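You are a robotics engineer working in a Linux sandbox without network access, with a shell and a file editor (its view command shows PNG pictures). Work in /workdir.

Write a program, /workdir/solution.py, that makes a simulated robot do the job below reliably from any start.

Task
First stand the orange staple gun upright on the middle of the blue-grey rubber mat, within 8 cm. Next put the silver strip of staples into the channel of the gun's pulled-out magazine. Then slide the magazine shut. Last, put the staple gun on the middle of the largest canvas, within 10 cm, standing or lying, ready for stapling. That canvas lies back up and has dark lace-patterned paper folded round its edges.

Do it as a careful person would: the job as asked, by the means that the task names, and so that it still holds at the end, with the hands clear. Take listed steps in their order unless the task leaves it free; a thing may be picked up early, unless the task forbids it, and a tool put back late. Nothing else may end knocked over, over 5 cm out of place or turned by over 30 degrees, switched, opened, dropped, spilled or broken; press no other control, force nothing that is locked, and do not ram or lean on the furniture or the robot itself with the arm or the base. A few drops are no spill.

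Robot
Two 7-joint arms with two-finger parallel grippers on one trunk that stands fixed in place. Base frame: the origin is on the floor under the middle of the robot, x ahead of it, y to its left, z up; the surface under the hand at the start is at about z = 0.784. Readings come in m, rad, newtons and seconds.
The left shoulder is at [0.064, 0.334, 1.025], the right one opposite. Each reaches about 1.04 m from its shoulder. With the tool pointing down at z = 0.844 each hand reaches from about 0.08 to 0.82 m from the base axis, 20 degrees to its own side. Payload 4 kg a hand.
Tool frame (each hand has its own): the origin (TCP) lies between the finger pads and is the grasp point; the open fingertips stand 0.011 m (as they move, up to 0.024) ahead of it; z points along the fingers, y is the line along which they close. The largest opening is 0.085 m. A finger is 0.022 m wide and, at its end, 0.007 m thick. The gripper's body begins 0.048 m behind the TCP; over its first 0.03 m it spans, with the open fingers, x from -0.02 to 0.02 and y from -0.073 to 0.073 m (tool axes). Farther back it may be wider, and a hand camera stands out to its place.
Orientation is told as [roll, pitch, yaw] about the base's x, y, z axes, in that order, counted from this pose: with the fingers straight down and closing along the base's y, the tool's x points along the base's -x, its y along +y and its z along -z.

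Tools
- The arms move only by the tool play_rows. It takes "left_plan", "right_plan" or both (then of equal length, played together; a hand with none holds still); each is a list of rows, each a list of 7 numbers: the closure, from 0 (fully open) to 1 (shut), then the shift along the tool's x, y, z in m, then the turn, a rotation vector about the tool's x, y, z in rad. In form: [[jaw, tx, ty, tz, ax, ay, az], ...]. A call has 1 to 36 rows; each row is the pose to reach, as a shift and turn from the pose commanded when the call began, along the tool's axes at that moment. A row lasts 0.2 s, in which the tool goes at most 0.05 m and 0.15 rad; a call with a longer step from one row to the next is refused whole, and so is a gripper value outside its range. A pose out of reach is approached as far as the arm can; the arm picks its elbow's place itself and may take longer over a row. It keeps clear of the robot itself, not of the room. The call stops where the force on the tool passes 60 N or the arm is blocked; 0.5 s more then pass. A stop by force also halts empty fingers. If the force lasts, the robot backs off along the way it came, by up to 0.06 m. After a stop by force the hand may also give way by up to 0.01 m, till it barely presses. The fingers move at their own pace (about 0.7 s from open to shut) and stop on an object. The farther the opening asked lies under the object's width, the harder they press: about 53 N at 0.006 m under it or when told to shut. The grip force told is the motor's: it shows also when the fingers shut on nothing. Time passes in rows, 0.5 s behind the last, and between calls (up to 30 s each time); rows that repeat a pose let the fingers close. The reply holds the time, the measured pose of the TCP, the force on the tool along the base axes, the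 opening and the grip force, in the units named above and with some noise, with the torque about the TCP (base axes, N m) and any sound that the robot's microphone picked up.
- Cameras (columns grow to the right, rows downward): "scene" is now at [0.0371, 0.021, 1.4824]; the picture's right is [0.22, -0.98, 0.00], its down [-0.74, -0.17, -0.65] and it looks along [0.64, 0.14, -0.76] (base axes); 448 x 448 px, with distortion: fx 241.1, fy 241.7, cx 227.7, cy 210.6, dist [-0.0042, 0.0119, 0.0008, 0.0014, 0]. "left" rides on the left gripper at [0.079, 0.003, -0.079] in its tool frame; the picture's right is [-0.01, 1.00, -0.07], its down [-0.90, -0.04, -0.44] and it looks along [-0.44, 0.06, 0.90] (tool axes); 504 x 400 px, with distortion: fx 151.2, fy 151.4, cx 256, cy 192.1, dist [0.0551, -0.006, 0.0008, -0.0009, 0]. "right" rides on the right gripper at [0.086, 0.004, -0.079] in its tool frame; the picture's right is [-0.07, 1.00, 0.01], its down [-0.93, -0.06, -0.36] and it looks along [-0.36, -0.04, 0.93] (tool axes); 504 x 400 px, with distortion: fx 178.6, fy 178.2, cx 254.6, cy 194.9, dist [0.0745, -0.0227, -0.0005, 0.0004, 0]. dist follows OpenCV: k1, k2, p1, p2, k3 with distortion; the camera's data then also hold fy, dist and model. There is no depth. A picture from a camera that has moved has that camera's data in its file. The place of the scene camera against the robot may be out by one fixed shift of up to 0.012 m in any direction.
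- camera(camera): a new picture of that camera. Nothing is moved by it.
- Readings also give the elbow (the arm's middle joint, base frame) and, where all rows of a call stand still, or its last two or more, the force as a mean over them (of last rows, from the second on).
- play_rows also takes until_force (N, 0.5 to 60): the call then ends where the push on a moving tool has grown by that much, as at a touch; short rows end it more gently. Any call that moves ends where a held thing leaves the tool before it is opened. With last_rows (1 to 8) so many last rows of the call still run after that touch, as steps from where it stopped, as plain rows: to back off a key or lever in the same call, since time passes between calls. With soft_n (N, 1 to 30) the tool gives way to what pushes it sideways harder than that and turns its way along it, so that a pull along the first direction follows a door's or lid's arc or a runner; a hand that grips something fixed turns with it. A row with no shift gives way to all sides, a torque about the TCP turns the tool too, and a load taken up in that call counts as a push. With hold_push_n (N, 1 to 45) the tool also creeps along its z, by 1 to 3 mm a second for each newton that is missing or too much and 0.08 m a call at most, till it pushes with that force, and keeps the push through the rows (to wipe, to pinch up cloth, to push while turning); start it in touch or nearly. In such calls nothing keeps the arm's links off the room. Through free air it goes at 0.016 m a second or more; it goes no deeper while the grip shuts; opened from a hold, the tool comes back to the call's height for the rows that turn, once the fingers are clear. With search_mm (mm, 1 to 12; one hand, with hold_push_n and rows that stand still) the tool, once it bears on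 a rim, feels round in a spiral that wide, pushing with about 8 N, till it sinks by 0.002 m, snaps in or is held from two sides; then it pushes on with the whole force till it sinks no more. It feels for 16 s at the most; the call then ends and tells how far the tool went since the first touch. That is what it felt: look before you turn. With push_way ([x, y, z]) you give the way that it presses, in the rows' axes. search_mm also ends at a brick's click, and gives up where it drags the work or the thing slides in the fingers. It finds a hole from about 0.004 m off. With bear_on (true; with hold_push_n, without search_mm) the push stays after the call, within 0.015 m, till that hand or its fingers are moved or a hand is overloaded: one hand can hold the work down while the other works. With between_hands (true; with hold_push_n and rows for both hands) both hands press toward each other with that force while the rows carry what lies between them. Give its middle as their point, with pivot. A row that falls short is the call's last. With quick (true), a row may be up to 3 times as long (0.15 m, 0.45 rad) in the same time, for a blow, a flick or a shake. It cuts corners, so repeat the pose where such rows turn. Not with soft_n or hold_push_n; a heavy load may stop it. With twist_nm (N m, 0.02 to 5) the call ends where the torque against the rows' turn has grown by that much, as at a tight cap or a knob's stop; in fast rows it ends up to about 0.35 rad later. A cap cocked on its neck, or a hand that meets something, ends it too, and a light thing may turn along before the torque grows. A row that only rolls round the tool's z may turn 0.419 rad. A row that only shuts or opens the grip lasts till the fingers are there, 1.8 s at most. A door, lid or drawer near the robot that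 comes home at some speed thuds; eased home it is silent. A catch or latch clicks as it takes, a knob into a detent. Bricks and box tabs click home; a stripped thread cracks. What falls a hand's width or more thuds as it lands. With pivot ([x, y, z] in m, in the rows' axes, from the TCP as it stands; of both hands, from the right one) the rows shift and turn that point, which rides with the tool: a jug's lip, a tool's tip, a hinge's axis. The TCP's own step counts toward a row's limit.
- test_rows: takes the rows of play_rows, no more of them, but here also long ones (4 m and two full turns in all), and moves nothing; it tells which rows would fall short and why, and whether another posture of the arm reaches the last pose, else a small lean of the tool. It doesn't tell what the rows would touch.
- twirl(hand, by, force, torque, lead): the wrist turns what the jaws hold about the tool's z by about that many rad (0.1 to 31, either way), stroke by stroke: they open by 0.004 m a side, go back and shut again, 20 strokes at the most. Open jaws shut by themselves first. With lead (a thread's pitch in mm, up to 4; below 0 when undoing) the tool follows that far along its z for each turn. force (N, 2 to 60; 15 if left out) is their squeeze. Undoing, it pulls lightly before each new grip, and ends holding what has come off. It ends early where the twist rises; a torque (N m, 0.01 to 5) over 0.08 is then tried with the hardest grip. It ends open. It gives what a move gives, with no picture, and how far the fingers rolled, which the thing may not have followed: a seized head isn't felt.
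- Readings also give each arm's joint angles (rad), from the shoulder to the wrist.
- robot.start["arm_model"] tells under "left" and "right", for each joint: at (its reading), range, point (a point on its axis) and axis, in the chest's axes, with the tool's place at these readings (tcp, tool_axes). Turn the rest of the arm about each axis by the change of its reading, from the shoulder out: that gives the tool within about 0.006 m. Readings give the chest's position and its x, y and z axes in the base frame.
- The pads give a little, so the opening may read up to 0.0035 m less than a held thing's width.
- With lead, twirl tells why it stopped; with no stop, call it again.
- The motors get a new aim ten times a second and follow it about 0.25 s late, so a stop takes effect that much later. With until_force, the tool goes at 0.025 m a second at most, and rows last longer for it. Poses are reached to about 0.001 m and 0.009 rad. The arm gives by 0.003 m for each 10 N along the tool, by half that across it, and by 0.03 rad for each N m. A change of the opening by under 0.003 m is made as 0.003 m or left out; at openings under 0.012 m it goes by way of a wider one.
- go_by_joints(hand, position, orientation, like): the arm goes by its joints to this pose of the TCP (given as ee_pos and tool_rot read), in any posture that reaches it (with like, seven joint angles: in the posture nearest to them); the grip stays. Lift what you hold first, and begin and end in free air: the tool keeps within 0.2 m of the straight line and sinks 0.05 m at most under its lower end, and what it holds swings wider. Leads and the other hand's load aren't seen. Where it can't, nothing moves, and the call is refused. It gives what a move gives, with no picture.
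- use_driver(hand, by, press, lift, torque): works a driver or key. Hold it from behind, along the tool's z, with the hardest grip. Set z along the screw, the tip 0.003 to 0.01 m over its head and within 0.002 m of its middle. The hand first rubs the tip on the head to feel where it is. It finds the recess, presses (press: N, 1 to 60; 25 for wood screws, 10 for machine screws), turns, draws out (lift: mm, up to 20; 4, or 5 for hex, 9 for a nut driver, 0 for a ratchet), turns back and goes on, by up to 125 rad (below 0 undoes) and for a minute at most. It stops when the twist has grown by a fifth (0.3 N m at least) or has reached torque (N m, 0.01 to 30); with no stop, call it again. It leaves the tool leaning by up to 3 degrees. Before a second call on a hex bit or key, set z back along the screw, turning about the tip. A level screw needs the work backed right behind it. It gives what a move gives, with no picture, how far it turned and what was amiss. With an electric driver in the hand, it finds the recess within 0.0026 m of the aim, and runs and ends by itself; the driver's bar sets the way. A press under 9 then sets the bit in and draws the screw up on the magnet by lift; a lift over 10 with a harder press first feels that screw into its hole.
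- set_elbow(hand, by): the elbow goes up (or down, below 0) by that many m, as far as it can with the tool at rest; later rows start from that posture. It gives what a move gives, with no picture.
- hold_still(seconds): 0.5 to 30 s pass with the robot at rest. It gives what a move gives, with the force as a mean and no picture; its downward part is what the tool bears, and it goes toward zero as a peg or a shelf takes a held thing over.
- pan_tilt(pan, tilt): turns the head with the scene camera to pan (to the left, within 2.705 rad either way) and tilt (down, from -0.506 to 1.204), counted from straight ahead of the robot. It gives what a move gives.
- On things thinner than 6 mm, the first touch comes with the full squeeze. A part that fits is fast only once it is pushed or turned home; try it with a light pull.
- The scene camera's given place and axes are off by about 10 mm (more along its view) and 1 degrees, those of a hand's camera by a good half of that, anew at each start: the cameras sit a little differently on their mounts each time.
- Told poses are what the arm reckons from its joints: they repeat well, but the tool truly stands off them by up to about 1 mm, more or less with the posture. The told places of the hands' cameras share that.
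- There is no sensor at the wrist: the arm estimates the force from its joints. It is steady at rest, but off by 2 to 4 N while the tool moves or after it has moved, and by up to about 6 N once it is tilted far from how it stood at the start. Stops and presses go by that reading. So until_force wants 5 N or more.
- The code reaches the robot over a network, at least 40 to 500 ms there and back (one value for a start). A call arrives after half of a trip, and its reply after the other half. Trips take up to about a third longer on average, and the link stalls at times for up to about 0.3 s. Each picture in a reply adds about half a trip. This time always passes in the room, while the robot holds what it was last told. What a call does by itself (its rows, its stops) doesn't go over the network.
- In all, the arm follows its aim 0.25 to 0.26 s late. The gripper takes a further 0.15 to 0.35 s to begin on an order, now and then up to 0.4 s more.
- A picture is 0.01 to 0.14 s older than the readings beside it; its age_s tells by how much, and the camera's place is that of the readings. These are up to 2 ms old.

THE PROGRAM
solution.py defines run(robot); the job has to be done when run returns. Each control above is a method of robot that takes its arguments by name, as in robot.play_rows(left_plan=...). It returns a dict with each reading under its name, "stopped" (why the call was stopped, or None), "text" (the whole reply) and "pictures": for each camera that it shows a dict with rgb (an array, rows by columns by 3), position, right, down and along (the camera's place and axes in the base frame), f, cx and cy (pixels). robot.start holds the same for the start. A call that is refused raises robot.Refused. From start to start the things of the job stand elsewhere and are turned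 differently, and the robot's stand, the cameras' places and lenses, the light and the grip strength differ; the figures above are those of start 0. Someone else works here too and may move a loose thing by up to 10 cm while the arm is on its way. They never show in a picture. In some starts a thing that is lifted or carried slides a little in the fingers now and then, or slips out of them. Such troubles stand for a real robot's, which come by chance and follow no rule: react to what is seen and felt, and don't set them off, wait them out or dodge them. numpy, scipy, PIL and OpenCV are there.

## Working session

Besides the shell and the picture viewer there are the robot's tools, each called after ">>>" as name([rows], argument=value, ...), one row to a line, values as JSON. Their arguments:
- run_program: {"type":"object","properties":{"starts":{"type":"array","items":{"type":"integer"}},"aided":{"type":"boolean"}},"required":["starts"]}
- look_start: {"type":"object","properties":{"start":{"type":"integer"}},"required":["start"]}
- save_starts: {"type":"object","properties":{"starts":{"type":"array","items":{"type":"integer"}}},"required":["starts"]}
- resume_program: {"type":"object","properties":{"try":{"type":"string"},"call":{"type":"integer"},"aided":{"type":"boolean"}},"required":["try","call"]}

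Start 0 reads:
time_s: 0.0
left_ee_pos: [0.466, 0.3394, 1.0378]
left_tool_rot: [0.0, -0.002, -0.002]
left_ft_force: [0.0, 0.0, 0.0]
left_wrist_torque: [0.0, 0.0, 0.0]
left_opening: 0.0853
left_finger_force: 0.2
left_joint angles: [0.759, 0.365, 1.101, 1.625, -0.332, 1.356, -2.752]
left_elbow: [0.179, 0.2291, 1.4161]
right_ee_pos: [0.434, -0.1519, 1.0504]
right_tool_rot: [0.0, 0.002, -0.002]
right_ft_force: [0.0, 0.0, 0.0]
right_wrist_torque: [0.0, 0.0, 0.0]
right_opening: 0.0853
right_finger_force: 0.0
right_joint angles: [-0.033, 0.328, -0.658, 1.522, 0.202, 1.361, 2.499]
right_elbow: [0.1919, -0.3409, 1.424]
chest position: [-0.0002, -0.0001, 1.0249]
chest axes: [[1.0, -0.0004, 0.0], [0.0004, 1.0, 0.0], [0.0, 0.0, 1.0]]
head pan, tilt: [0.223, 0.859]
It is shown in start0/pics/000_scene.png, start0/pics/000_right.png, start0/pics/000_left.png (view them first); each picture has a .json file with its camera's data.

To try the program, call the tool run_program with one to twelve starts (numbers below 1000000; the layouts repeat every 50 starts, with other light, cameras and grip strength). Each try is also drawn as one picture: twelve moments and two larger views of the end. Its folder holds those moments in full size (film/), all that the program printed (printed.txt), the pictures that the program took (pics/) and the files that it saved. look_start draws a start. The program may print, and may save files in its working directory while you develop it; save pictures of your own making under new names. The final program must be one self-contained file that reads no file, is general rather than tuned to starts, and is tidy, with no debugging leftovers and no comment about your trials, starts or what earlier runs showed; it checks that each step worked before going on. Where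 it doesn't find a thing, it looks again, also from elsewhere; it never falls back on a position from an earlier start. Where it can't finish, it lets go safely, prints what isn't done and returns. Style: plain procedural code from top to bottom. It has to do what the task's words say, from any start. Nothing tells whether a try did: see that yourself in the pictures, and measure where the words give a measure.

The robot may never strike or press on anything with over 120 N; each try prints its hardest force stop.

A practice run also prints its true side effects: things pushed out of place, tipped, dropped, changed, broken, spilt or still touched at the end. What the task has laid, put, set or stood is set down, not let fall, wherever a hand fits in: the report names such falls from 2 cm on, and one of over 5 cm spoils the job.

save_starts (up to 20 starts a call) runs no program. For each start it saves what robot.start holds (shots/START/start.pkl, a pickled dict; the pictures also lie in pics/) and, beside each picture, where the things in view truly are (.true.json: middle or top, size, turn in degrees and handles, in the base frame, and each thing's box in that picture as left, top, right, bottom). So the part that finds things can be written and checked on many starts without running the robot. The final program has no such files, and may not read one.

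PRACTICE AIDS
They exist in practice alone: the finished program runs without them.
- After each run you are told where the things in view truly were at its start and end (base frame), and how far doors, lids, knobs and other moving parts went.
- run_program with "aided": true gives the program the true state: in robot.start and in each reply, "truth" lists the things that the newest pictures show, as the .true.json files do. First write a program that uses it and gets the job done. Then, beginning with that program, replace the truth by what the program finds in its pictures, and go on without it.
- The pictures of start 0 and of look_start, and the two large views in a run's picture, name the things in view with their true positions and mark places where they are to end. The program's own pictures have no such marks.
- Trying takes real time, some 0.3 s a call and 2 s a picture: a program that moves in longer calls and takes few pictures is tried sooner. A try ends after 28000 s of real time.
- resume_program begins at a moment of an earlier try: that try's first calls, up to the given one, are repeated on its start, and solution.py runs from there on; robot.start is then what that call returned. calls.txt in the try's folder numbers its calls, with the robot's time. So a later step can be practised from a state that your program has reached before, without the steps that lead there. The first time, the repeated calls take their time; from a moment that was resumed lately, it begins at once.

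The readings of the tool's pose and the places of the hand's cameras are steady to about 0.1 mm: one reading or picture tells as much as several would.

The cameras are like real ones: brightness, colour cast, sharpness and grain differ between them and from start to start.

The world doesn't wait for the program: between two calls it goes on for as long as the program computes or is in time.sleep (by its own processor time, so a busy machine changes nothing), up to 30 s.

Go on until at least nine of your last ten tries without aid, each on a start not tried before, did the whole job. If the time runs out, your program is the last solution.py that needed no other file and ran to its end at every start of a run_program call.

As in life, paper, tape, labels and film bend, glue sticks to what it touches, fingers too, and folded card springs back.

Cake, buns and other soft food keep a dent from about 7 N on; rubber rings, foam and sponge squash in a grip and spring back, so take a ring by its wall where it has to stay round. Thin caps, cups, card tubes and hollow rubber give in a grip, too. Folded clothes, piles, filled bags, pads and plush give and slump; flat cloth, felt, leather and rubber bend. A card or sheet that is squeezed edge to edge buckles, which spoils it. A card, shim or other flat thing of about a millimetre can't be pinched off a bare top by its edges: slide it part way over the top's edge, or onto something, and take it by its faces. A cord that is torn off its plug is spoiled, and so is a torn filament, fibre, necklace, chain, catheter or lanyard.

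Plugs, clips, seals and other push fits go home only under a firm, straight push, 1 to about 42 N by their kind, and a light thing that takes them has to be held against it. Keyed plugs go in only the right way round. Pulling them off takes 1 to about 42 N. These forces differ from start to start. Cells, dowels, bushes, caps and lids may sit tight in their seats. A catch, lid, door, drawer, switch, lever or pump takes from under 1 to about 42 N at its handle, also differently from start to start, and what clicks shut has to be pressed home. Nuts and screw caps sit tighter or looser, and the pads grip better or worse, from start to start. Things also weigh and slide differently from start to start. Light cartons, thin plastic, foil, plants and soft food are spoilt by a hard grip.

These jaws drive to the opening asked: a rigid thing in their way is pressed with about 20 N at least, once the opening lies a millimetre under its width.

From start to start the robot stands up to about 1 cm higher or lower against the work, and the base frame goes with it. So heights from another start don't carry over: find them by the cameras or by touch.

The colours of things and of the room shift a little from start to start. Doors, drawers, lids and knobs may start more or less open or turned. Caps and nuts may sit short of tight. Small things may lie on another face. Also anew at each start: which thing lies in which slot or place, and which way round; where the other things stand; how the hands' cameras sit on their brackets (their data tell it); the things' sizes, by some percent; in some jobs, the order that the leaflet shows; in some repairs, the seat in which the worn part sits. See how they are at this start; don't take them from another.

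```bash
cd /workdir; ls -laR . | head -50; cat start0/pics/*.json; nproc; python3 -c "import cv2, scipy, numpy; print(cv2.__version__, scipy.__version__, numpy.__version__)"
```

```text
.:
total 16
drwxr-xr-x  4 agent agent 4096 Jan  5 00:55 .
drwxr-xr-x 22 root  root  4096 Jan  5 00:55 ..
drwxr-xr-x  2 agent agent 4096 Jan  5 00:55 pics
drwxr-xr-x  3 agent agent 4096 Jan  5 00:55 start0

./pics:
total 8
drwxr-xr-x 2 agent agent 4096 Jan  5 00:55 .
drwxr-xr-x 4 agent agent 4096 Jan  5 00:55 ..

./start0:
total 12
drwxr-xr-x 3 agent agent 4096 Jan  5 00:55 .
drwxr-xr-x 4 agent agent 4096 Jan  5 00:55 ..
drwxr-xr-x 2 agent agent 4096 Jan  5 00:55 pics

./start0/pics:
total 876
drwxr-xr-x 2 agent agent   4096 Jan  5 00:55 .
drwxr-xr-x 3 agent agent   4096 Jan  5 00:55 ..
-rw-r--r-- 1 agent agent    275 Jan  1  1970 000_left.json
-rw-r--r-- 1 agent agent 302242 Jan  1  1970 000_left.png
-rw-r--r-- 1 agent agent    279 Jan  1  1970 000_right.json
-rw-r--r-- 1 agent agent 282422 Jan  1  1970 000_right.png
-rw-r--r-- 1 agent agent    275 Jan  1  1970 000_scene.json
-rw-r--r-- 1 agent agent 290722 Jan  1  1970 000_scene.png
{"position": [0.3858, 0.3434, 1.1182], "right": [0.0087, 0.9979, 0.065], "down": [0.8961, -0.0367, 0.4423], "along": [0.4437, 0.0543, -0.8946], "f": 151.2, "cx": 256.0, "cy": 192.1, "fy": 151.4, "dist": [0.0551, -0.006, 0.0008, -0.0009, 0], "model": "radial", "age_s": 0.088}{"position": [0.3471, -0.1473, 1.1298], "right": [0.0714, 0.9974, -0.0126], "down": [0.9322, -0.0623, 0.3567], "along": [0.355, -0.0372, -0.9341], "f": 178.6, "cx": 254.6, "cy": 194.9, "fy": 178.2, "dist": [0.0745, -0.0227, -0.0005, 0.0004, 0], "model": "radial", "age_s": 0.095}{"position": [0.0371, 0.021, 1.4824], "right": [0.2208, -0.9753, 0.0], "down": [-0.7384, -0.1671, -0.6533], "along":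 [0.6372, 0.1442, -0.7571], "f": 241.1, "cx": 227.7, "cy": 210.6, "fy": 241.7, "dist": [-0.0042, 0.0119, 0.0008, 0.0014, 0], "model": "radial", "age_s": 0.102}2
4.12.0 1.16.1 2.3.5
```

View /workdir/start0/pics/000_scene.png

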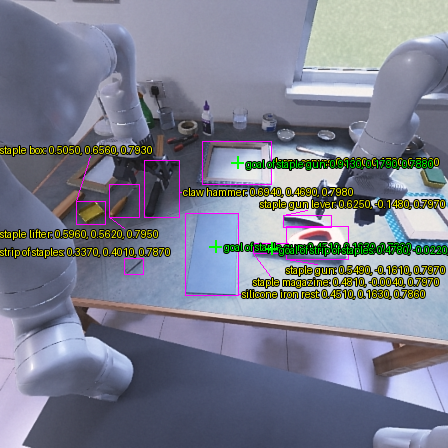

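View /workdir/start0/pics/000_right.png

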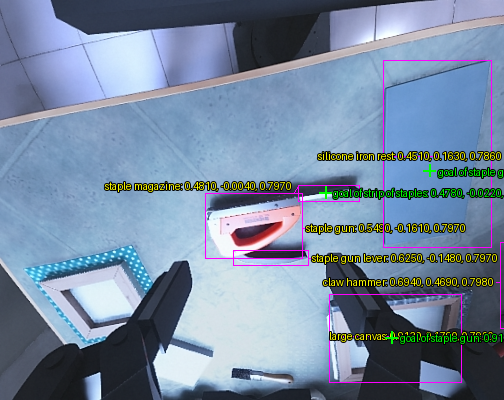

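View /workdir/start0/pics/000_left.png

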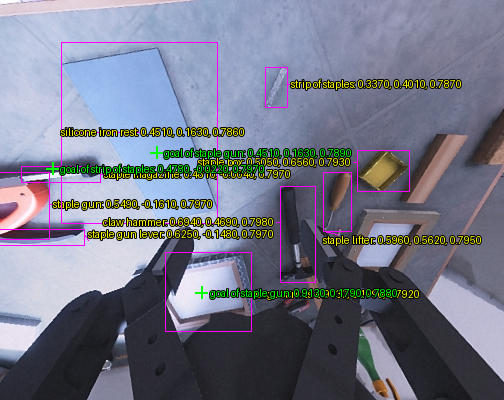

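>>> save_starts(starts=[0,1,2,3,4,5,6,7,8,9,10,11,12,13,14,15,16,17,18,19])

```text
shots/0: start.pkl, pics/000_scene.true.json, pics/000_right.true.json, pics/000_left.true.json
shots/1: start.pkl, pics/000_scene.true.json, pics/000_right.true.json, pics/000_left.true.json
shots/2: start.pkl, pics/000_scene.true.json, pics/000_right.true.json, pics/000_left.true.json
shots/3: start.pkl, pics/000_scene.true.json, pics/000_right.true.json, pics/000_left.true.json
shots/4: start.pkl, pics/000_scene.true.json, pics/000_right.true.json, pics/000_left.true.json
shots/5: start.pkl, pics/000_scene.true.json, pics/000_right.true.json, pics/000_left.true.json
shots/6: start.pkl, pics/000_scene.true.json, pics/000_right.true.json, pics/000_left.true.json
shots/7: start.pkl, pics/000_scene.true.json, pics/000_right.true.json, pics/000_left.true.json
shots/8: start.pkl, pics/000_scene.true.json, pics/000_right.true.json, pics/000_left.true.json
shots/9: start.pkl, pics/000_scene.true.json, pics/000_right.true.json, pics/000_left.true.json
shots/10: start.pkl, pics/000_scene.true.json, pics/000_right.true.json, pics/000_left.true.json
shots/11: start.pkl, pics/000_scene.true.json, pics/000_right.true.json, pics/000_left.true.json
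shots/12: start.pkl, pics/000_scene.true.json, pics/000_right.true.json, pics/000_left.true.json
shots/13: start.pkl, pics/000_scene.true.json, pics/000_right.true.json, pics/000_left.true.json
shots/14: start.pkl, pics/000_scene.true.json, pics/000_right.true.json, pics/000_left.true.json
shots/15: start.pkl, pics/000_scene.true.json, pics/000_right.true.json, pics/000_left.true.json
shots/16: start.pkl, pics/000_scene.true.json, pics/000_right.true.json, pics/000_left.true.json
shots/17: start.pkl, pics/000_scene.true.json, pics/000_right.true.json, pics/000_left.true.json
shots/18: start.pkl, pics/000_scene.true.json, pics/000_right.true.json, pics/000_left.true.json
shots/19: start.pkl, pics/000_scene.true.json, pics/000_right.true.json, pics/000_left.true.json
```

```bash
cd /workdir; ls -R shots/0 pics | head -30; cat shots/0/pics/*.true.json; python3 -c "
import pickle
d=pickle.load(open('shots/0/start.pkl','rb'))
for k,v in d.items():
    if k!='pictures': print(k,v)
for k,v in d['pictures'].items(): print(k,{a:(b if a!='rgb' else b.shape) for a,b in v.items()})
"
```

```text
pics:

shots/0:
pics
start.pkl

shots/0/pics:
000_left.json
000_left.png
000_left.true.json
000_right.json
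000_right.png
000_right.true.json
000_scene.json
000_scene.png
000_scene.true.json
{"time_s": 0.0, "things": [{"name": "staple gun", "centre": [0.549, -0.161, 0.797], "size": [0.028, 0.19, 0.118], "yaw": -153.0, "tilt": 90, "foot_top_z": [0.783, 0.812], "box": [-19, 172, 49, 239]}, {"name": "iron rest", "top": [0.451, 0.163, 0.789], "size": [0.14, 0.3], "yaw": -80.0}, {"name": "strip of staples", "centre": [0.337, 0.401, 0.787], "size": [0.011, 0.06, 0.008], "yaw": 62.0, "tilt": 0, "foot_top_z": [0.783, 0.791], "box": [265, 67, 287, 107]}, {"name": "staple channel", "top": [0.478, -0.022, 0.797], "size": [0.014, 0.088], "yaw": -153.0}, {"name": "staple magazine", "centre": [0.481, -0.004, 0.797], "handles": [[0.481, 0.031, 0.797]], "moves": "slides", "axis": [-0.1, 0.99, 0.0], "now": 0.095, "shut_open": [0.0, 0.095], "box": [21, 166, 100, 182]}, {"name": "large canvas", "centre": [0.913, 0.179, 0.792], "size": [0.305, 0.305, 0.016], "yaw": -82.0, "tilt": 0, "foot_top_z": [0.784, 0.8], "box": [165, 252, 251, 331]}, {"name": "silicone iron rest", "centre": [0.451, 0.163, 0.786], "size": [0.15, 0.31, 0.006], "yaw": -80.0, "tilt": 0, "foot_top_z": [0.783, 0.789], "box": [61, 42, 217, 223]}, {"name": "staple gun lever", "centre": [0.625, -0.148, 0.797], "handles": [[0.629, -0.083, 0.797]], "moves": "turns", "axis": [0.01, 0.0, 1.0], "pivot": [0.598, -0.212, 0.797], "now": -0.0, "shut_open": [0.0, 27.0], "box": [-16, 229, 84, 245]}, {"name": "staple lifter", "centre": [0.596, 0.562, 0.795], "size": [0.186, 0.026, 0.026], "yaw": -4.0, "tilt": 2, "foot_top_z": [0.779, 0.81], "box": [323, 172, 351, 231]}, {"name": "staple box", "centre": [0.505, 0.656, 0.793], "size": [0.07, 0.072, 0.02], "yaw": -32.0, "tilt": 0, "foot_top_z": [0.783, 0.803], "box": [357, 150, 409, 191]}, {"name":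 "claw hammer", "centre": [0.694, 0.469, 0.798], "size": [0.323, 0.13, 0.03], "yaw": 11.0, "tilt": 0, "foot_top_z": [0.783, 0.814], "box": [280, 186, 315, 282]}]}{"time_s": 0.0, "things": [{"name": "staple gun", "centre": [0.549, -0.161, 0.797], "size": [0.028, 0.19, 0.118], "yaw": -153.0, "tilt": 90, "foot_top_z": [0.783, 0.812], "box": [205, 193, 302, 258]}, {"name": "iron rest", "top": [0.451, 0.163, 0.789], "size": [0.14, 0.3], "yaw": -80.0}, {"name": "strip of staples", "centre": [0.337, 0.401, 0.787], "size": [0.011, 0.06, 0.008], "yaw": 62.0, "tilt": 0, "foot_top_z": [0.783, 0.791]}, {"name": "staple channel", "top": [0.478, -0.022, 0.797], "size": [0.014, 0.088], "yaw": -153.0}, {"name": "staple magazine", "centre": [0.481, -0.004, 0.797], "handles": [[0.481, 0.031, 0.797]], "moves": "slides", "axis": [-0.1, 0.99, 0.0], "now": 0.095, "shut_open": [0.0, 0.095], "box": [298, 185, 359, 201]}, {"name": "large canvas", "centre": [0.913, 0.179, 0.792], "size": [0.305, 0.305, 0.016], "yaw": -82.0, "tilt": 0, "foot_top_z": [0.784, 0.8], "box": [329, 294, 461, 382]}, {"name": "silicone iron rest", "centre": [0.451, 0.163, 0.786], "size": [0.15, 0.31, 0.006], "yaw": -80.0, "tilt": 0, "foot_top_z": [0.783, 0.789], "box": [383, 60, 491, 247]}, {"name": "staple gun lever", "centre": [0.625, -0.148, 0.797], "handles": [[0.629, -0.083, 0.797]], "moves": "turns", "axis": [0.01, 0.0, 1.0], "pivot": [0.598, -0.212, 0.797], "now": -0.0, "shut_open": [0.0, 27.0], "box": [233, 250, 308, 265]}, {"name": "staple lifter", "centre": [0.596, 0.562, 0.795], "size": [0.186, 0.026, 0.026], "yaw": -4.0, "tilt": 2, "foot_top_z": [0.779, 0.81]}, {"name": "staple box", "centre": [0.505, 0.656, 0.793], "size": [0.07, 0.072, 0.02], "yaw": -32.0, "tilt": 0, "foot_top_z": [0.783, 0.803]}, {"name": "claw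 hammer", "centre": [0.694, 0.469, 0.798], "size": [0.323, 0.13, 0.03], "yaw": 11.0, "tilt": 0, "foot_top_z": [0.783, 0.814], "box": [500, 242, 544, 328]}]}{"time_s": 0.0, "things": [{"name": "staple gun", "centre": [0.549, -0.161, 0.797], "size": [0.028, 0.19, 0.118], "yaw": -153.0, "tilt": 90, "foot_top_z": [0.783, 0.812], "box": [286, 226, 348, 259]}, {"name": "iron rest", "top": [0.451, 0.163, 0.789], "size": [0.14, 0.3], "yaw": -80.0}, {"name": "strip of staples", "centre": [0.337, 0.401, 0.787], "size": [0.011, 0.06, 0.008], "yaw": 62.0, "tilt": 0, "foot_top_z": [0.783, 0.791], "box": [124, 258, 143, 274]}, {"name": "staple channel", "top": [0.478, -0.022, 0.797], "size": [0.014, 0.088], "yaw": -153.0}, {"name": "staple magazine", "centre": [0.481, -0.004, 0.797], "handles": [[0.481, 0.031, 0.797]], "moves": "slides", "axis": [-0.1, 0.99, 0.0], "now": 0.095, "shut_open": [0.0, 0.095], "box": [253, 243, 288, 253]}, {"name": "large canvas", "centre": [0.913, 0.179, 0.792], "size": [0.305, 0.305, 0.016], "yaw": -82.0, "tilt": 0, "foot_top_z": [0.784, 0.8], "box": [202, 141, 271, 184]}, {"name": "silicone iron rest", "centre": [0.451, 0.163, 0.786], "size": [0.15, 0.31, 0.006], "yaw": -80.0, "tilt": 0, "foot_top_z": [0.783, 0.789], "box": [185, 213, 238, 295]}, {"name": "staple gun lever", "centre": [0.625, -0.148, 0.797], "handles": [[0.629, -0.083, 0.797]], "moves": "turns", "axis": [0.01, 0.0, 1.0], "pivot": [0.598, -0.212, 0.797], "now": -0.0, "shut_open": [0.0, 27.0], "box": [283, 215, 331, 227]}, {"name": "staple lifter", "centre": [0.596, 0.562, 0.795], "size": [0.186, 0.026, 0.026], "yaw": -4.0, "tilt": 2, "foot_top_z": [0.779, 0.81], "box": [109, 184, 139, 217]}, {"name": "staple box", "centre": [0.505, 0.656, 0.793], "size": [0.07, 0.072, 0.02], "yaw": -32.0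, "tilt": 0, "foot_top_z": [0.783, 0.803], "box": [76, 201, 105, 224]}, {"name": "claw hammer", "centre": [0.694, 0.469, 0.798], "size": [0.323, 0.13, 0.03], "yaw": 11.0, "tilt": 0, "foot_top_z": [0.783, 0.814], "box": [144, 160, 179, 217]}]}stopped None
text time_s: 0.0
left_ee_pos: [0.466, 0.3394, 1.0378]
left_tool_rot: [0.0, -0.002, -0.002]
left_ft_force: [0.0, 0.0, 0.0]
left_wrist_torque: [0.0, 0.0, 0.0]
left_opening: 0.0853
left_finger_force: 0.2
left_joint angles: [0.759, 0.365, 1.101, 1.625, -0.332, 1.356, -2.752]
left_elbow: [0.179, 0.2291, 1.4161]
right_ee_pos: [0.434, -0.1519, 1.0504]
right_tool_rot: [0.0, 0.002, -0.002]
right_ft_force: [0.0, 0.0, 0.0]
right_wrist_torque: [0.0, 0.0, 0.0]
right_opening: 0.0853
right_finger_force: 0.0
right_joint angles: [-0.033, 0.328, -0.658, 1.522, 0.202, 1.361, 2.499]
right_elbow: [0.1919, -0.3409, 1.424]
chest position: [-0.0002, -0.0001, 1.0249]
chest axes: [[1.0, -0.0004, 0.0], [0.0004, 1.0, 0.0], [0.0, 0.0, 1.0]]
head pan, tilt: [0.223, 0.859]
time_s 0.0
left_ee_pos [0.466, 0.3394, 1.0378]
left_tool_rot [0.0, -0.002, -0.002]
left_ft_force [0.0, 0.0, 0.0]
left_wrist_torque [0.0, 0.0, 0.0]
left_opening 0.0853
left_finger_force 0.2
left_joint angles [0.759, 0.365, 1.101, 1.625, -0.332, 1.356, -2.752]
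left_elbow [0.179, 0.2291, 1.4161]
right_ee_pos [0.434, -0.1519, 1.0504]
right_tool_rot [0.0, 0.002, -0.002]
right_ft_force [0.0, 0.0, 0.0]
right_wrist_torque [0.0, 0.0, 0.0]
right_opening 0.0853
right_finger_force 0.0
right_joint angles [-0.033, 0.328, -0.658, 1.522, 0.202, 1.361, 2.499]
right_elbow [0.1919, -0.3409, 1.424]
chest position [-0.0002, -0.0001, 1.0249]
chest axes [[1.0, -0.0004, 0.0], [0.0004, 1.0, 0.0], [0.0, 0.0, 1.0]]
head pan, tilt [0.223, 0.859]
arm_model {'left': {'at': [0.75957, 0.3646, 1.10183, 1.62543, -0.33179, 1.35577, -2.75256], 'range': [[-3.05433, 3.05433], [-2.19911, 2.19911], [-3.05433, 3.05433], [0.03491, 2.53073], [-3.05433, 3.05433], [-2.04204, 2.04204], [-3.05433, 3.05433]], 'point': [[0.06, 0.33, -0.1284], [0.0637, 0.3339, 0.0], [0.1225, 0.2868, 0.1965], [0.1788, 0.2294, 0.3911], [0.3693, 0.3006, 0.3448], [0.4652, 0.3395, 0.3224], [0.4655, 0.3394, 0.1549]], 'axis': [[0.0, 0.0, -1.0], [0.6886, 0.7251, 0.0], [0.2586, -0.2456, 0.9342], [-0.2931, 0.9016, 0.3182], [0.9049, 0.369, -0.212], [-0.3776, 0.926, -0.0001], [0.0013, 0.0004, -1.0]], 'slides': [False, False, False, False, False, False, False], 'tcp': [0.4657, 0.3395, 0.0129], 'tool_axes': [[-1.0, 0.0018, -0.0013], [0.0018, 1.0, 0.0004], [0.0013, 0.0004, -1.0]]}, 'right': {'at': [-0.03334, 0.32865, -0.65816, 1.52245, 0.20281, 1.36101, 2.49896], 'range': [[-3.05433, 3.05433], [-2.19911, 2.19911], [-3.05433, 3.05433], [0.03491, 2.53073], [-3.05433, 3.05433], [-2.04204, 2.04204], [-3.05433, 3.05433]], 'point': [[0.06, -0.33, -0.1284], [0.0598, -0.3354, 0.0], [0.1275, -0.344, 0.1991], [0.1918, -0.3411, 0.3995], [0.3516, -0.214, 0.3571], [0.4345, -0.1518, 0.3349], [0.4342, -0.1517, 0.1675]], 'axis': [[0.0, 0.0, 1.0], [0.0333, 0.9994, 0.0], [-0.3226, 0.0107, -0.9465], [-0.5523, 0.81, 0.1974],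 [-0.7834, -0.5852, 0.2093], [-0.5984, 0.8012, 0.0004], [0.0011, 0.0003, 1.0]], 'slides': [False, False, False, False, False, False, False], 'tcp': [0.434, -0.1518, 0.0254], 'tool_axes': [[-1.0, 0.0011, 0.0011], [0.0011, 1.0, -0.0003], [-0.0011, -0.0003, -1.0]]}}
scene {'position': array([0.0371, 0.021 , 1.4824]), 'right': array([ 0.2208, -0.9753,  0.    ]), 'down': array([-0.7384, -0.1671, -0.6533]), 'along': array([ 0.6372,  0.1442, -0.7571]), 'f': 241.1, 'cx': 227.7, 'cy': 210.6, 'fy': 241.7, 'dist': array([-0.0042,  0.0119,  0.0008,  0.0014,  0.    ]), 'model': 'radial', 'age_s': 0.102, 'rgb': (448, 448, 3)}
right {'position': array([ 0.3471, -0.1473,  1.1298]), 'right': array([ 0.0714,  0.9974, -0.0126]), 'down': array([ 0.9322, -0.0623,  0.3567]), 'along': array([ 0.355 , -0.0372, -0.9341]), 'f': 178.6, 'cx': 254.6, 'cy': 194.9, 'fy': 178.2, 'dist': array([ 0.0745, -0.0227, -0.0005,  0.0004,  0.    ]), 'model': 'radial', 'age_s': 0.095, 'rgb': (400, 504, 3)}
left {'position': array([0.3858, 0.3434, 1.1182]), 'right': array([0.0087, 0.9979, 0.065 ]), 'down': array([ 0.8961, -0.0367,  0.4423]), 'along': array([ 0.4437,  0.0543, -0.8946]), 'f': 151.2, 'cx': 256.0, 'cy': 192.1, 'fy': 151.4, 'dist': array([ 0.0551, -0.006 ,  0.0008, -0.0009,  0.    ]), 'model': 'radial', 'age_s': 0.088, 'rgb': (400, 504, 3)}
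```

>>> save_starts(starts=[20,21,22,23,24,25,26,27,28,29,30,31,32,33,34,35,36,37,38,39])

```text
shots/20: start.pkl, pics/000_scene.true.json, pics/000_right.true.json, pics/000_left.true.json
shots/21: start.pkl, pics/000_scene.true.json, pics/000_right.true.json, pics/000_left.true.json
shots/22: start.pkl, pics/000_scene.true.json, pics/000_right.true.json, pics/000_left.true.json
shots/23: start.pkl, pics/000_scene.true.json, pics/000_right.true.json, pics/000_left.true.json
shots/24: start.pkl, pics/000_scene.true.json, pics/000_right.true.json, pics/000_left.true.json
shots/25: start.pkl, pics/000_scene.true.json, pics/000_right.true.json, pics/000_left.true.json
shots/26: start.pkl, pics/000_scene.true.json, pics/000_right.true.json, pics/000_left.true.json
shots/27: start.pkl, pics/000_scene.true.json, pics/000_right.true.json, pics/000_left.true.json
shots/28: start.pkl, pics/000_scene.true.json, pics/000_right.true.json, pics/000_left.true.json
shots/29: start.pkl, pics/000_scene.true.json, pics/000_right.true.json, pics/000_left.true.json
shots/30: start.pkl, pics/000_scene.true.json, pics/000_right.true.json, pics/000_left.true.json
shots/31: start.pkl, pics/000_scene.true.json, pics/000_right.true.json, pics/000_left.true.json
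shots/32: start.pkl, pics/000_scene.true.json, pics/000_right.true.json, pics/000_left.true.json
shots/33: start.pkl, pics/000_scene.true.json, pics/000_right.true.json, pics/000_left.true.json
shots/34: start.pkl, pics/000_scene.true.json, pics/000_right.true.json, pics/000_left.true.json
shots/35: start.pkl, pics/000_scene.true.json, pics/000_right.true.json, pics/000_left.true.json
shots/36: start.pkl, pics/000_scene.true.json, pics/000_right.true.json, pics/000_left.true.json
shots/37: start.pkl, pics/000_scene.true.json, pics/000_right.true.json, pics/000_left.true.json
shots/38: start.pkl, pics/000_scene.true.json, pics/000_right.true.json, pics/000_left.true.json
shots/39: start.pkl, pics/000_scene.true.json, pics/000_right.true.json, pics/000_left.true.json
```

```bash
cd /workdir; mkdir -p v; cat > montage.py <<'E'
import sys,pickle,numpy as np,cv2
from PIL import Image
def mont(ims,cols,out,labels=None):
    h=max(i.shape[0] for i in ims); w=max(i.shape[1] for i in ims)
    rows=(len(ims)+cols-1)//cols
    M=np.zeros((rows*h,cols*w,3),np.uint8)
    for k,i in enumerate(ims):
        if i.ndim==2: i=np.dstack([i]*3)
        i=np.ascontiguousarray(i[...,:3]).copy()
        if labels: cv2.putText(i,str(labels[k]),(4,18),0,0.6,(255,255,0),2)
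        M[k//cols*h:k//cols*h+i.shape[0],k%cols*w:k%cols*w+i.shape[1]]=i
    Image.fromarray(M).save(out)
if __name__=='__main__':
    cam=sys.argv[1]; a,b=int(sys.argv[2]),int(sys.argv[3])
    ims=[pickle.load(open(f'shots/{s}/start.pkl','rb'))['pictures'][cam]['rgb'] for s in range(a,b)]
    mont(ims,4,sys.argv[4],list(range(a,b)))
E
python3 montage.py scene 0 12 v/a.png; python3 montage.py scene 12 24 v/b.png
cat > tr.py <<'E'
import json,glob
def truth(s):
    T={}
    for f in glob.glob(f'/workdir/shots/{s}/pics/*.true.json'):
        for t in json.load(open(f))['things']: T[t['name']]=t
    return T
if __name__=='__main__':
  import numpy as np
  for s in range(40):
    T=truth(s)
    g=T['staple gun'];m=T['staple magazine'];l=T['staple gun lever'];st=T['strip of staples'];c=T['large canvas'];r=T['silicone iron rest']
    print(s,'G',g['centre'],g['size'],g['tilt'],'mag',round(np.degrees(np.arctan2(m['axis'][1],m['axis'][0]))),m['now'],'lev',l['axis'][2],'| S',st['centre'],st['size'][1],st['yaw'],st['tilt'],'| M',r['centre'][:2],r['yaw'],'| C',c['centre'][:2],c['yaw'],c['size'][0])
E
python3 tr.py
```

```text
0 G [0.549, -0.161, 0.797] [0.028, 0.19, 0.118] 90 mag 96 0.095 lev 1.0 | S [0.337, 0.401, 0.787] 0.06 62.0 0 | M [0.451, 0.163] -80.0 | C [0.913, 0.179] -82.0 0.305
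1 G [0.515, -0.257, 0.789] [0.028, 0.19, 0.118] 92 mag 88 0.0949 lev 1.0 | S [0.652, 0.203, 0.778] 0.06 -178.0 0 | M [0.398, -0.001] -98.0 | C [0.91, 0.03] 86.0 0.305
2 G [0.522, -0.202, 0.788] [0.028, 0.19, 0.118] 92 mag 90 0.0948 lev 1.0 | S [0.466, 0.299, 0.777] 0.06 -24.0 0 | M [0.438, 0.076] 139.0 | C [0.936, 0.154] 177.0 0.305
3 G [0.504, -0.235, 0.803] [0.028, 0.19, 0.118] 94 mag 93 0.095 lev 1.0 | S [0.32, 0.171, 0.79] 0.06 -49.0 0 | M [0.414, -0.015] -6.0 | C [0.748, -0.145] 7.0 0.305
4 G [0.508, -0.285, 0.801] [0.028, 0.19, 0.118] 92 mag 91 0.0948 lev 1.0 | S [0.472, 0.324, 0.79] 0.06 43.0 0 | M [0.353, -0.088] 101.0 | C [0.833, 0.012] -63.0 0.305
5 G [0.54, -0.257, 0.804] [0.028, 0.19, 0.118] 92 mag 88 0.0949 lev 1.0 | S [0.466, 0.155, 0.793] 0.06 171.0 0 | M [0.397, -0.047] 103.0 | C [0.982, 0.049] 93.0 0.305
6 G [0.579, -0.359, 0.798] [0.028, 0.19, 0.118] 92 mag 91 0.0949 lev 1.0 | S [0.343, 0.308, 0.787] 0.06 14.0 0 | M [0.531, -0.123] 80.0 | C [0.935, -0.032] -169.0 0.305
7 G [0.517, -0.197, 0.804] [0.028, 0.19, 0.118] 90 mag 89 0.095 lev 1.0 | S [0.366, 0.399, 0.794] 0.06 85.0 0 | M [0.476, 0.124] 42.0 | C [0.875, 0.018] 91.0 0.305
8 G [0.54, -0.174, 0.789] [0.028, 0.19, 0.118] 90 mag 92 0.095 lev 1.0 | S [0.281, 0.372, 0.779] 0.06 -73.0 0 | M [0.39, 0.089] -7.0 | C [0.89, 0.125] -172.0 0.305
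9 G [0.493, -0.271, 0.793] [0.028, 0.19, 0.118] 92 mag 83 0.0949 lev 1.0 | S [0.334, 0.264, 0.782] 0.06 -86.0 0 | M [0.468, 0.03] 9.0 | C [0.784, -0.127] 177.0 0.305
10 G [0.544, -0.19, 0.793] [0.028, 0.19, 0.118] 90 mag 95 0.095 lev 1.0 | S [0.282, 0.249, 0.783] 0.06 -171.0 0 | M [0.347, -0.011] 12.0 | C [0.832, 0.109] -65.0 0.305
11 G [0.468, -0.327, 0.799] [0.028, 0.19, 0.118] 90 mag 85 0.095 lev 1.0 | S [0.281, 0.117, 0.789] 0.06 -19.0 0 | M [0.456, -0.032] 83.0 | C [0.934, -0.033] -99.0 0.305
12 G [0.492, -0.3, 0.796] [0.028, 0.19, 0.118] 90 mag 83 0.095 lev 1.0 | S [0.467, 0.326, 0.786] 0.06 -131.0 0 | M [0.409, 0.108] 73.0 | C [0.849, -0.058] -116.0 0.305
13 G [0.567, -0.165, 0.786] [0.028, 0.19, 0.118] 90 mag 94 0.095 lev 1.0 | S [0.361, 0.324, 0.776] 0.06 125.0 0 | M [0.46, 0.19] -86.0 | C [0.814, 0.085] -78.0 0.305
14 G [0.525, -0.284, 0.799] [0.028, 0.19, 0.118] 90 mag 87 0.095 lev 1.0 | S [0.475, 0.16, 0.789] 0.06 -26.0 0 | M [0.349, -0.02] -177.0 | C [0.903, -0.057] 84.0 0.305
15 G [0.493, -0.234, 0.788] [0.028, 0.19, 0.118] 90 mag 89 0.095 lev 1.0 | S [0.423, 0.318, 0.778] 0.06 -80.0 0 | M [0.406, 0.082] -75.0 | C [0.797, -0.016] -12.0 0.305
16 G [0.534, -0.229, 0.791] [0.028, 0.19, 0.118] 90 mag 88 0.095 lev 1.0 | S [0.458, 0.445, 0.781] 0.06 77.0 0 | M [0.377, 0.171] 17.0 | C [0.819, -0.072] 90.0 0.305
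17 G [0.526, -0.246, 0.796] [0.028, 0.19, 0.118] 92 mag 89 0.0949 lev 1.0 | S [0.679, 0.245, 0.785] 0.06 94.0 0 | M [0.375, 0.029] 32.0 | C [0.847, -0.08] 177.0 0.305
18 G [0.52, -0.249, 0.791] [0.028, 0.19, 0.118] 90 mag 86 0.095 lev 1.0 | S [0.331, 0.314, 0.781] 0.06 -95.0 0 | M [0.368, -0.038] -5.0 | C [0.765, 0.078] 94.0 0.305
19 G [0.487, -0.215, 0.791] [0.028, 0.19, 0.118] 92 mag 106 0.0948 lev 1.0 | S [0.303, 0.129, 0.78] 0.06 -153.0 0 | M [0.456, 0.072] -14.0 | C [0.795, 0.039] 76.0 0.305
20 G [0.514, -0.282, 0.797] [0.028, 0.19, 0.118] 92 mag 86 0.0949 lev 1.0 | S [0.413, 0.287, 0.786] 0.06 -170.0 0 | M [0.396, -0.034] 76.0 | C [0.845, -0.039] 92.0 0.305
21 G [0.487, -0.198, 0.802] [0.028, 0.19, 0.118] 92 mag 91 0.0949 lev 1.0 | S [0.303, 0.326, 0.791] 0.06 -56.0 0 | M [0.428, 0.104] -153.0 | C [0.788, 0.107] -73.0 0.305
22 G [0.534, -0.255, 0.787] [0.028, 0.19, 0.118] 92 mag 91 0.0948 lev 1.0 | S [0.288, 0.398, 0.776] 0.06 25.0 0 | M [0.51, 0.105] 147.0 | C [0.877, 0.021] -105.0 0.305
23 G [0.494, -0.276, 0.8] [0.028, 0.19, 0.118] 92 mag 88 0.0949 lev 1.0 | S [0.594, 0.134, 0.789] 0.06 -30.0 0 | M [0.388, -0.056] 97.0 | C [0.837, -0.01] 157.0 0.305
24 G [0.481, -0.322, 0.8] [0.028, 0.19, 0.118] 90 mag 85 0.095 lev 1.0 | S [0.472, 0.337, 0.79] 0.06 -5.0 0 | M [0.374, 0.021] 81.0 | C [0.704, -0.049] 176.0 0.305
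25 G [0.526, -0.212, 0.799] [0.028, 0.19, 0.118] 92 mag 89 0.095 lev 1.0 | S [0.351, 0.257, 0.788] 0.06 87.0 0 | M [0.444, 0.008] -105.0 | C [0.851, -0.022] 9.0 0.305
26 G [0.507, -0.275, 0.797] [0.028, 0.19, 0.118] 90 mag 88 0.095 lev 1.0 | S [0.32, 0.355, 0.787] 0.06 92.0 0 | M [0.476, 0.062] -86.0 | C [0.833, -0.022] 170.0 0.305
27 G [0.518, -0.251, 0.801] [0.028, 0.19, 0.118] 92 mag 94 0.0949 lev 1.0 | S [0.291, 0.224, 0.79] 0.06 -105.0 0 | M [0.428, 0.03] -29.0 | C [0.809, 0.048] 30.0 0.305
28 G [0.496, -0.232, 0.805] [0.028, 0.19, 0.118] 92 mag 88 0.095 lev 1.0 | S [0.319, 0.143, 0.791] 0.06 30.0 0 | M [0.461, -0.003] -6.0 | C [0.747, 0.066] 73.0 0.305
29 G [0.574, -0.244, 0.79] [0.028, 0.19, 0.118] 92 mag 94 0.0949 lev 1.0 | S [0.346, 0.085, 0.779] 0.06 -99.0 0 | M [0.395, -0.041] -88.0 | C [0.768, 0.074] -162.0 0.305
30 G [0.514, -0.336, 0.791] [0.028, 0.19, 0.118] 92 mag 85 0.0948 lev 1.0 | S [0.487, 0.338, 0.78] 0.06 -45.0 0 | M [0.489, -0.039] 51.0 | C [0.872, -0.086] 79.0 0.305
31 G [0.53, -0.282, 0.785] [0.028, 0.19, 0.118] 90 mag 91 0.095 lev 1.0 | S [0.478, 0.311, 0.775] 0.06 -149.0 0 | M [0.407, -0.007] -17.0 | C [0.855, -0.074] -176.0 0.305
32 G [0.506, -0.294, 0.784] [0.028, 0.19, 0.118] 90 mag 89 0.095 lev 1.0 | S [0.473, 0.402, 0.774] 0.06 74.0 0 | M [0.404, 0.056] 106.0 | C [0.898, -0.009] 81.0 0.305
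33 G [0.568, -0.234, 0.786] [0.028, 0.19, 0.118] 92 mag 95 0.0949 lev 1.0 | S [0.406, 0.215, 0.775] 0.06 -14.0 0 | M [0.475, 0.029] 79.0 | C [0.933, 0.084] 105.0 0.305
34 G [0.508, -0.21, 0.789] [0.028, 0.19, 0.118] 90 mag 93 0.095 lev 1.0 | S [0.448, 0.44, 0.779] 0.06 -8.0 0 | M [0.377, 0.165] -84.0 | C [0.785, 0.075] -46.0 0.305
35 G [0.549, -0.226, 0.791] [0.028, 0.19, 0.118] 92 mag 90 0.0949 lev 1.0 | S [0.594, 0.223, 0.78] 0.06 47.0 0 | M [0.408, -0.007] -94.0 | C [0.883, 0.085] -20.0 0.305
36 G [0.498, -0.275, 0.803] [0.028, 0.19, 0.118] 92 mag 87 0.0949 lev 1.0 | S [0.507, 0.219, 0.792] 0.06 28.0 0 | M [0.364, 0.016] 30.0 | C [0.737, -0.005] 173.0 0.305
37 G [0.541, -0.217, 0.802] [0.028, 0.19, 0.118] 92 mag 96 0.0948 lev 1.0 | S [0.578, 0.136, 0.791] 0.06 87.0 0 | M [0.415, 0.125] -1.0 | C [0.799, -0.032] -176.0 0.305
38 G [0.498, -0.216, 0.8] [0.028, 0.19, 0.118] 90 mag 84 0.095 lev 1.0 | S [0.513, 0.291, 0.79] 0.06 -170.0 0 | M [0.454, 0.108] -107.0 | C [0.924, 0.024] -10.0 0.305
39 G [0.585, -0.347, 0.792] [0.028, 0.19, 0.118] 90 mag 96 0.095 lev 1.0 | S [0.322, 0.334, 0.782] 0.06 149.0 0 | M [0.405, -0.041] -175.0 | C [0.872, 0.027] -163.0 0.305
```

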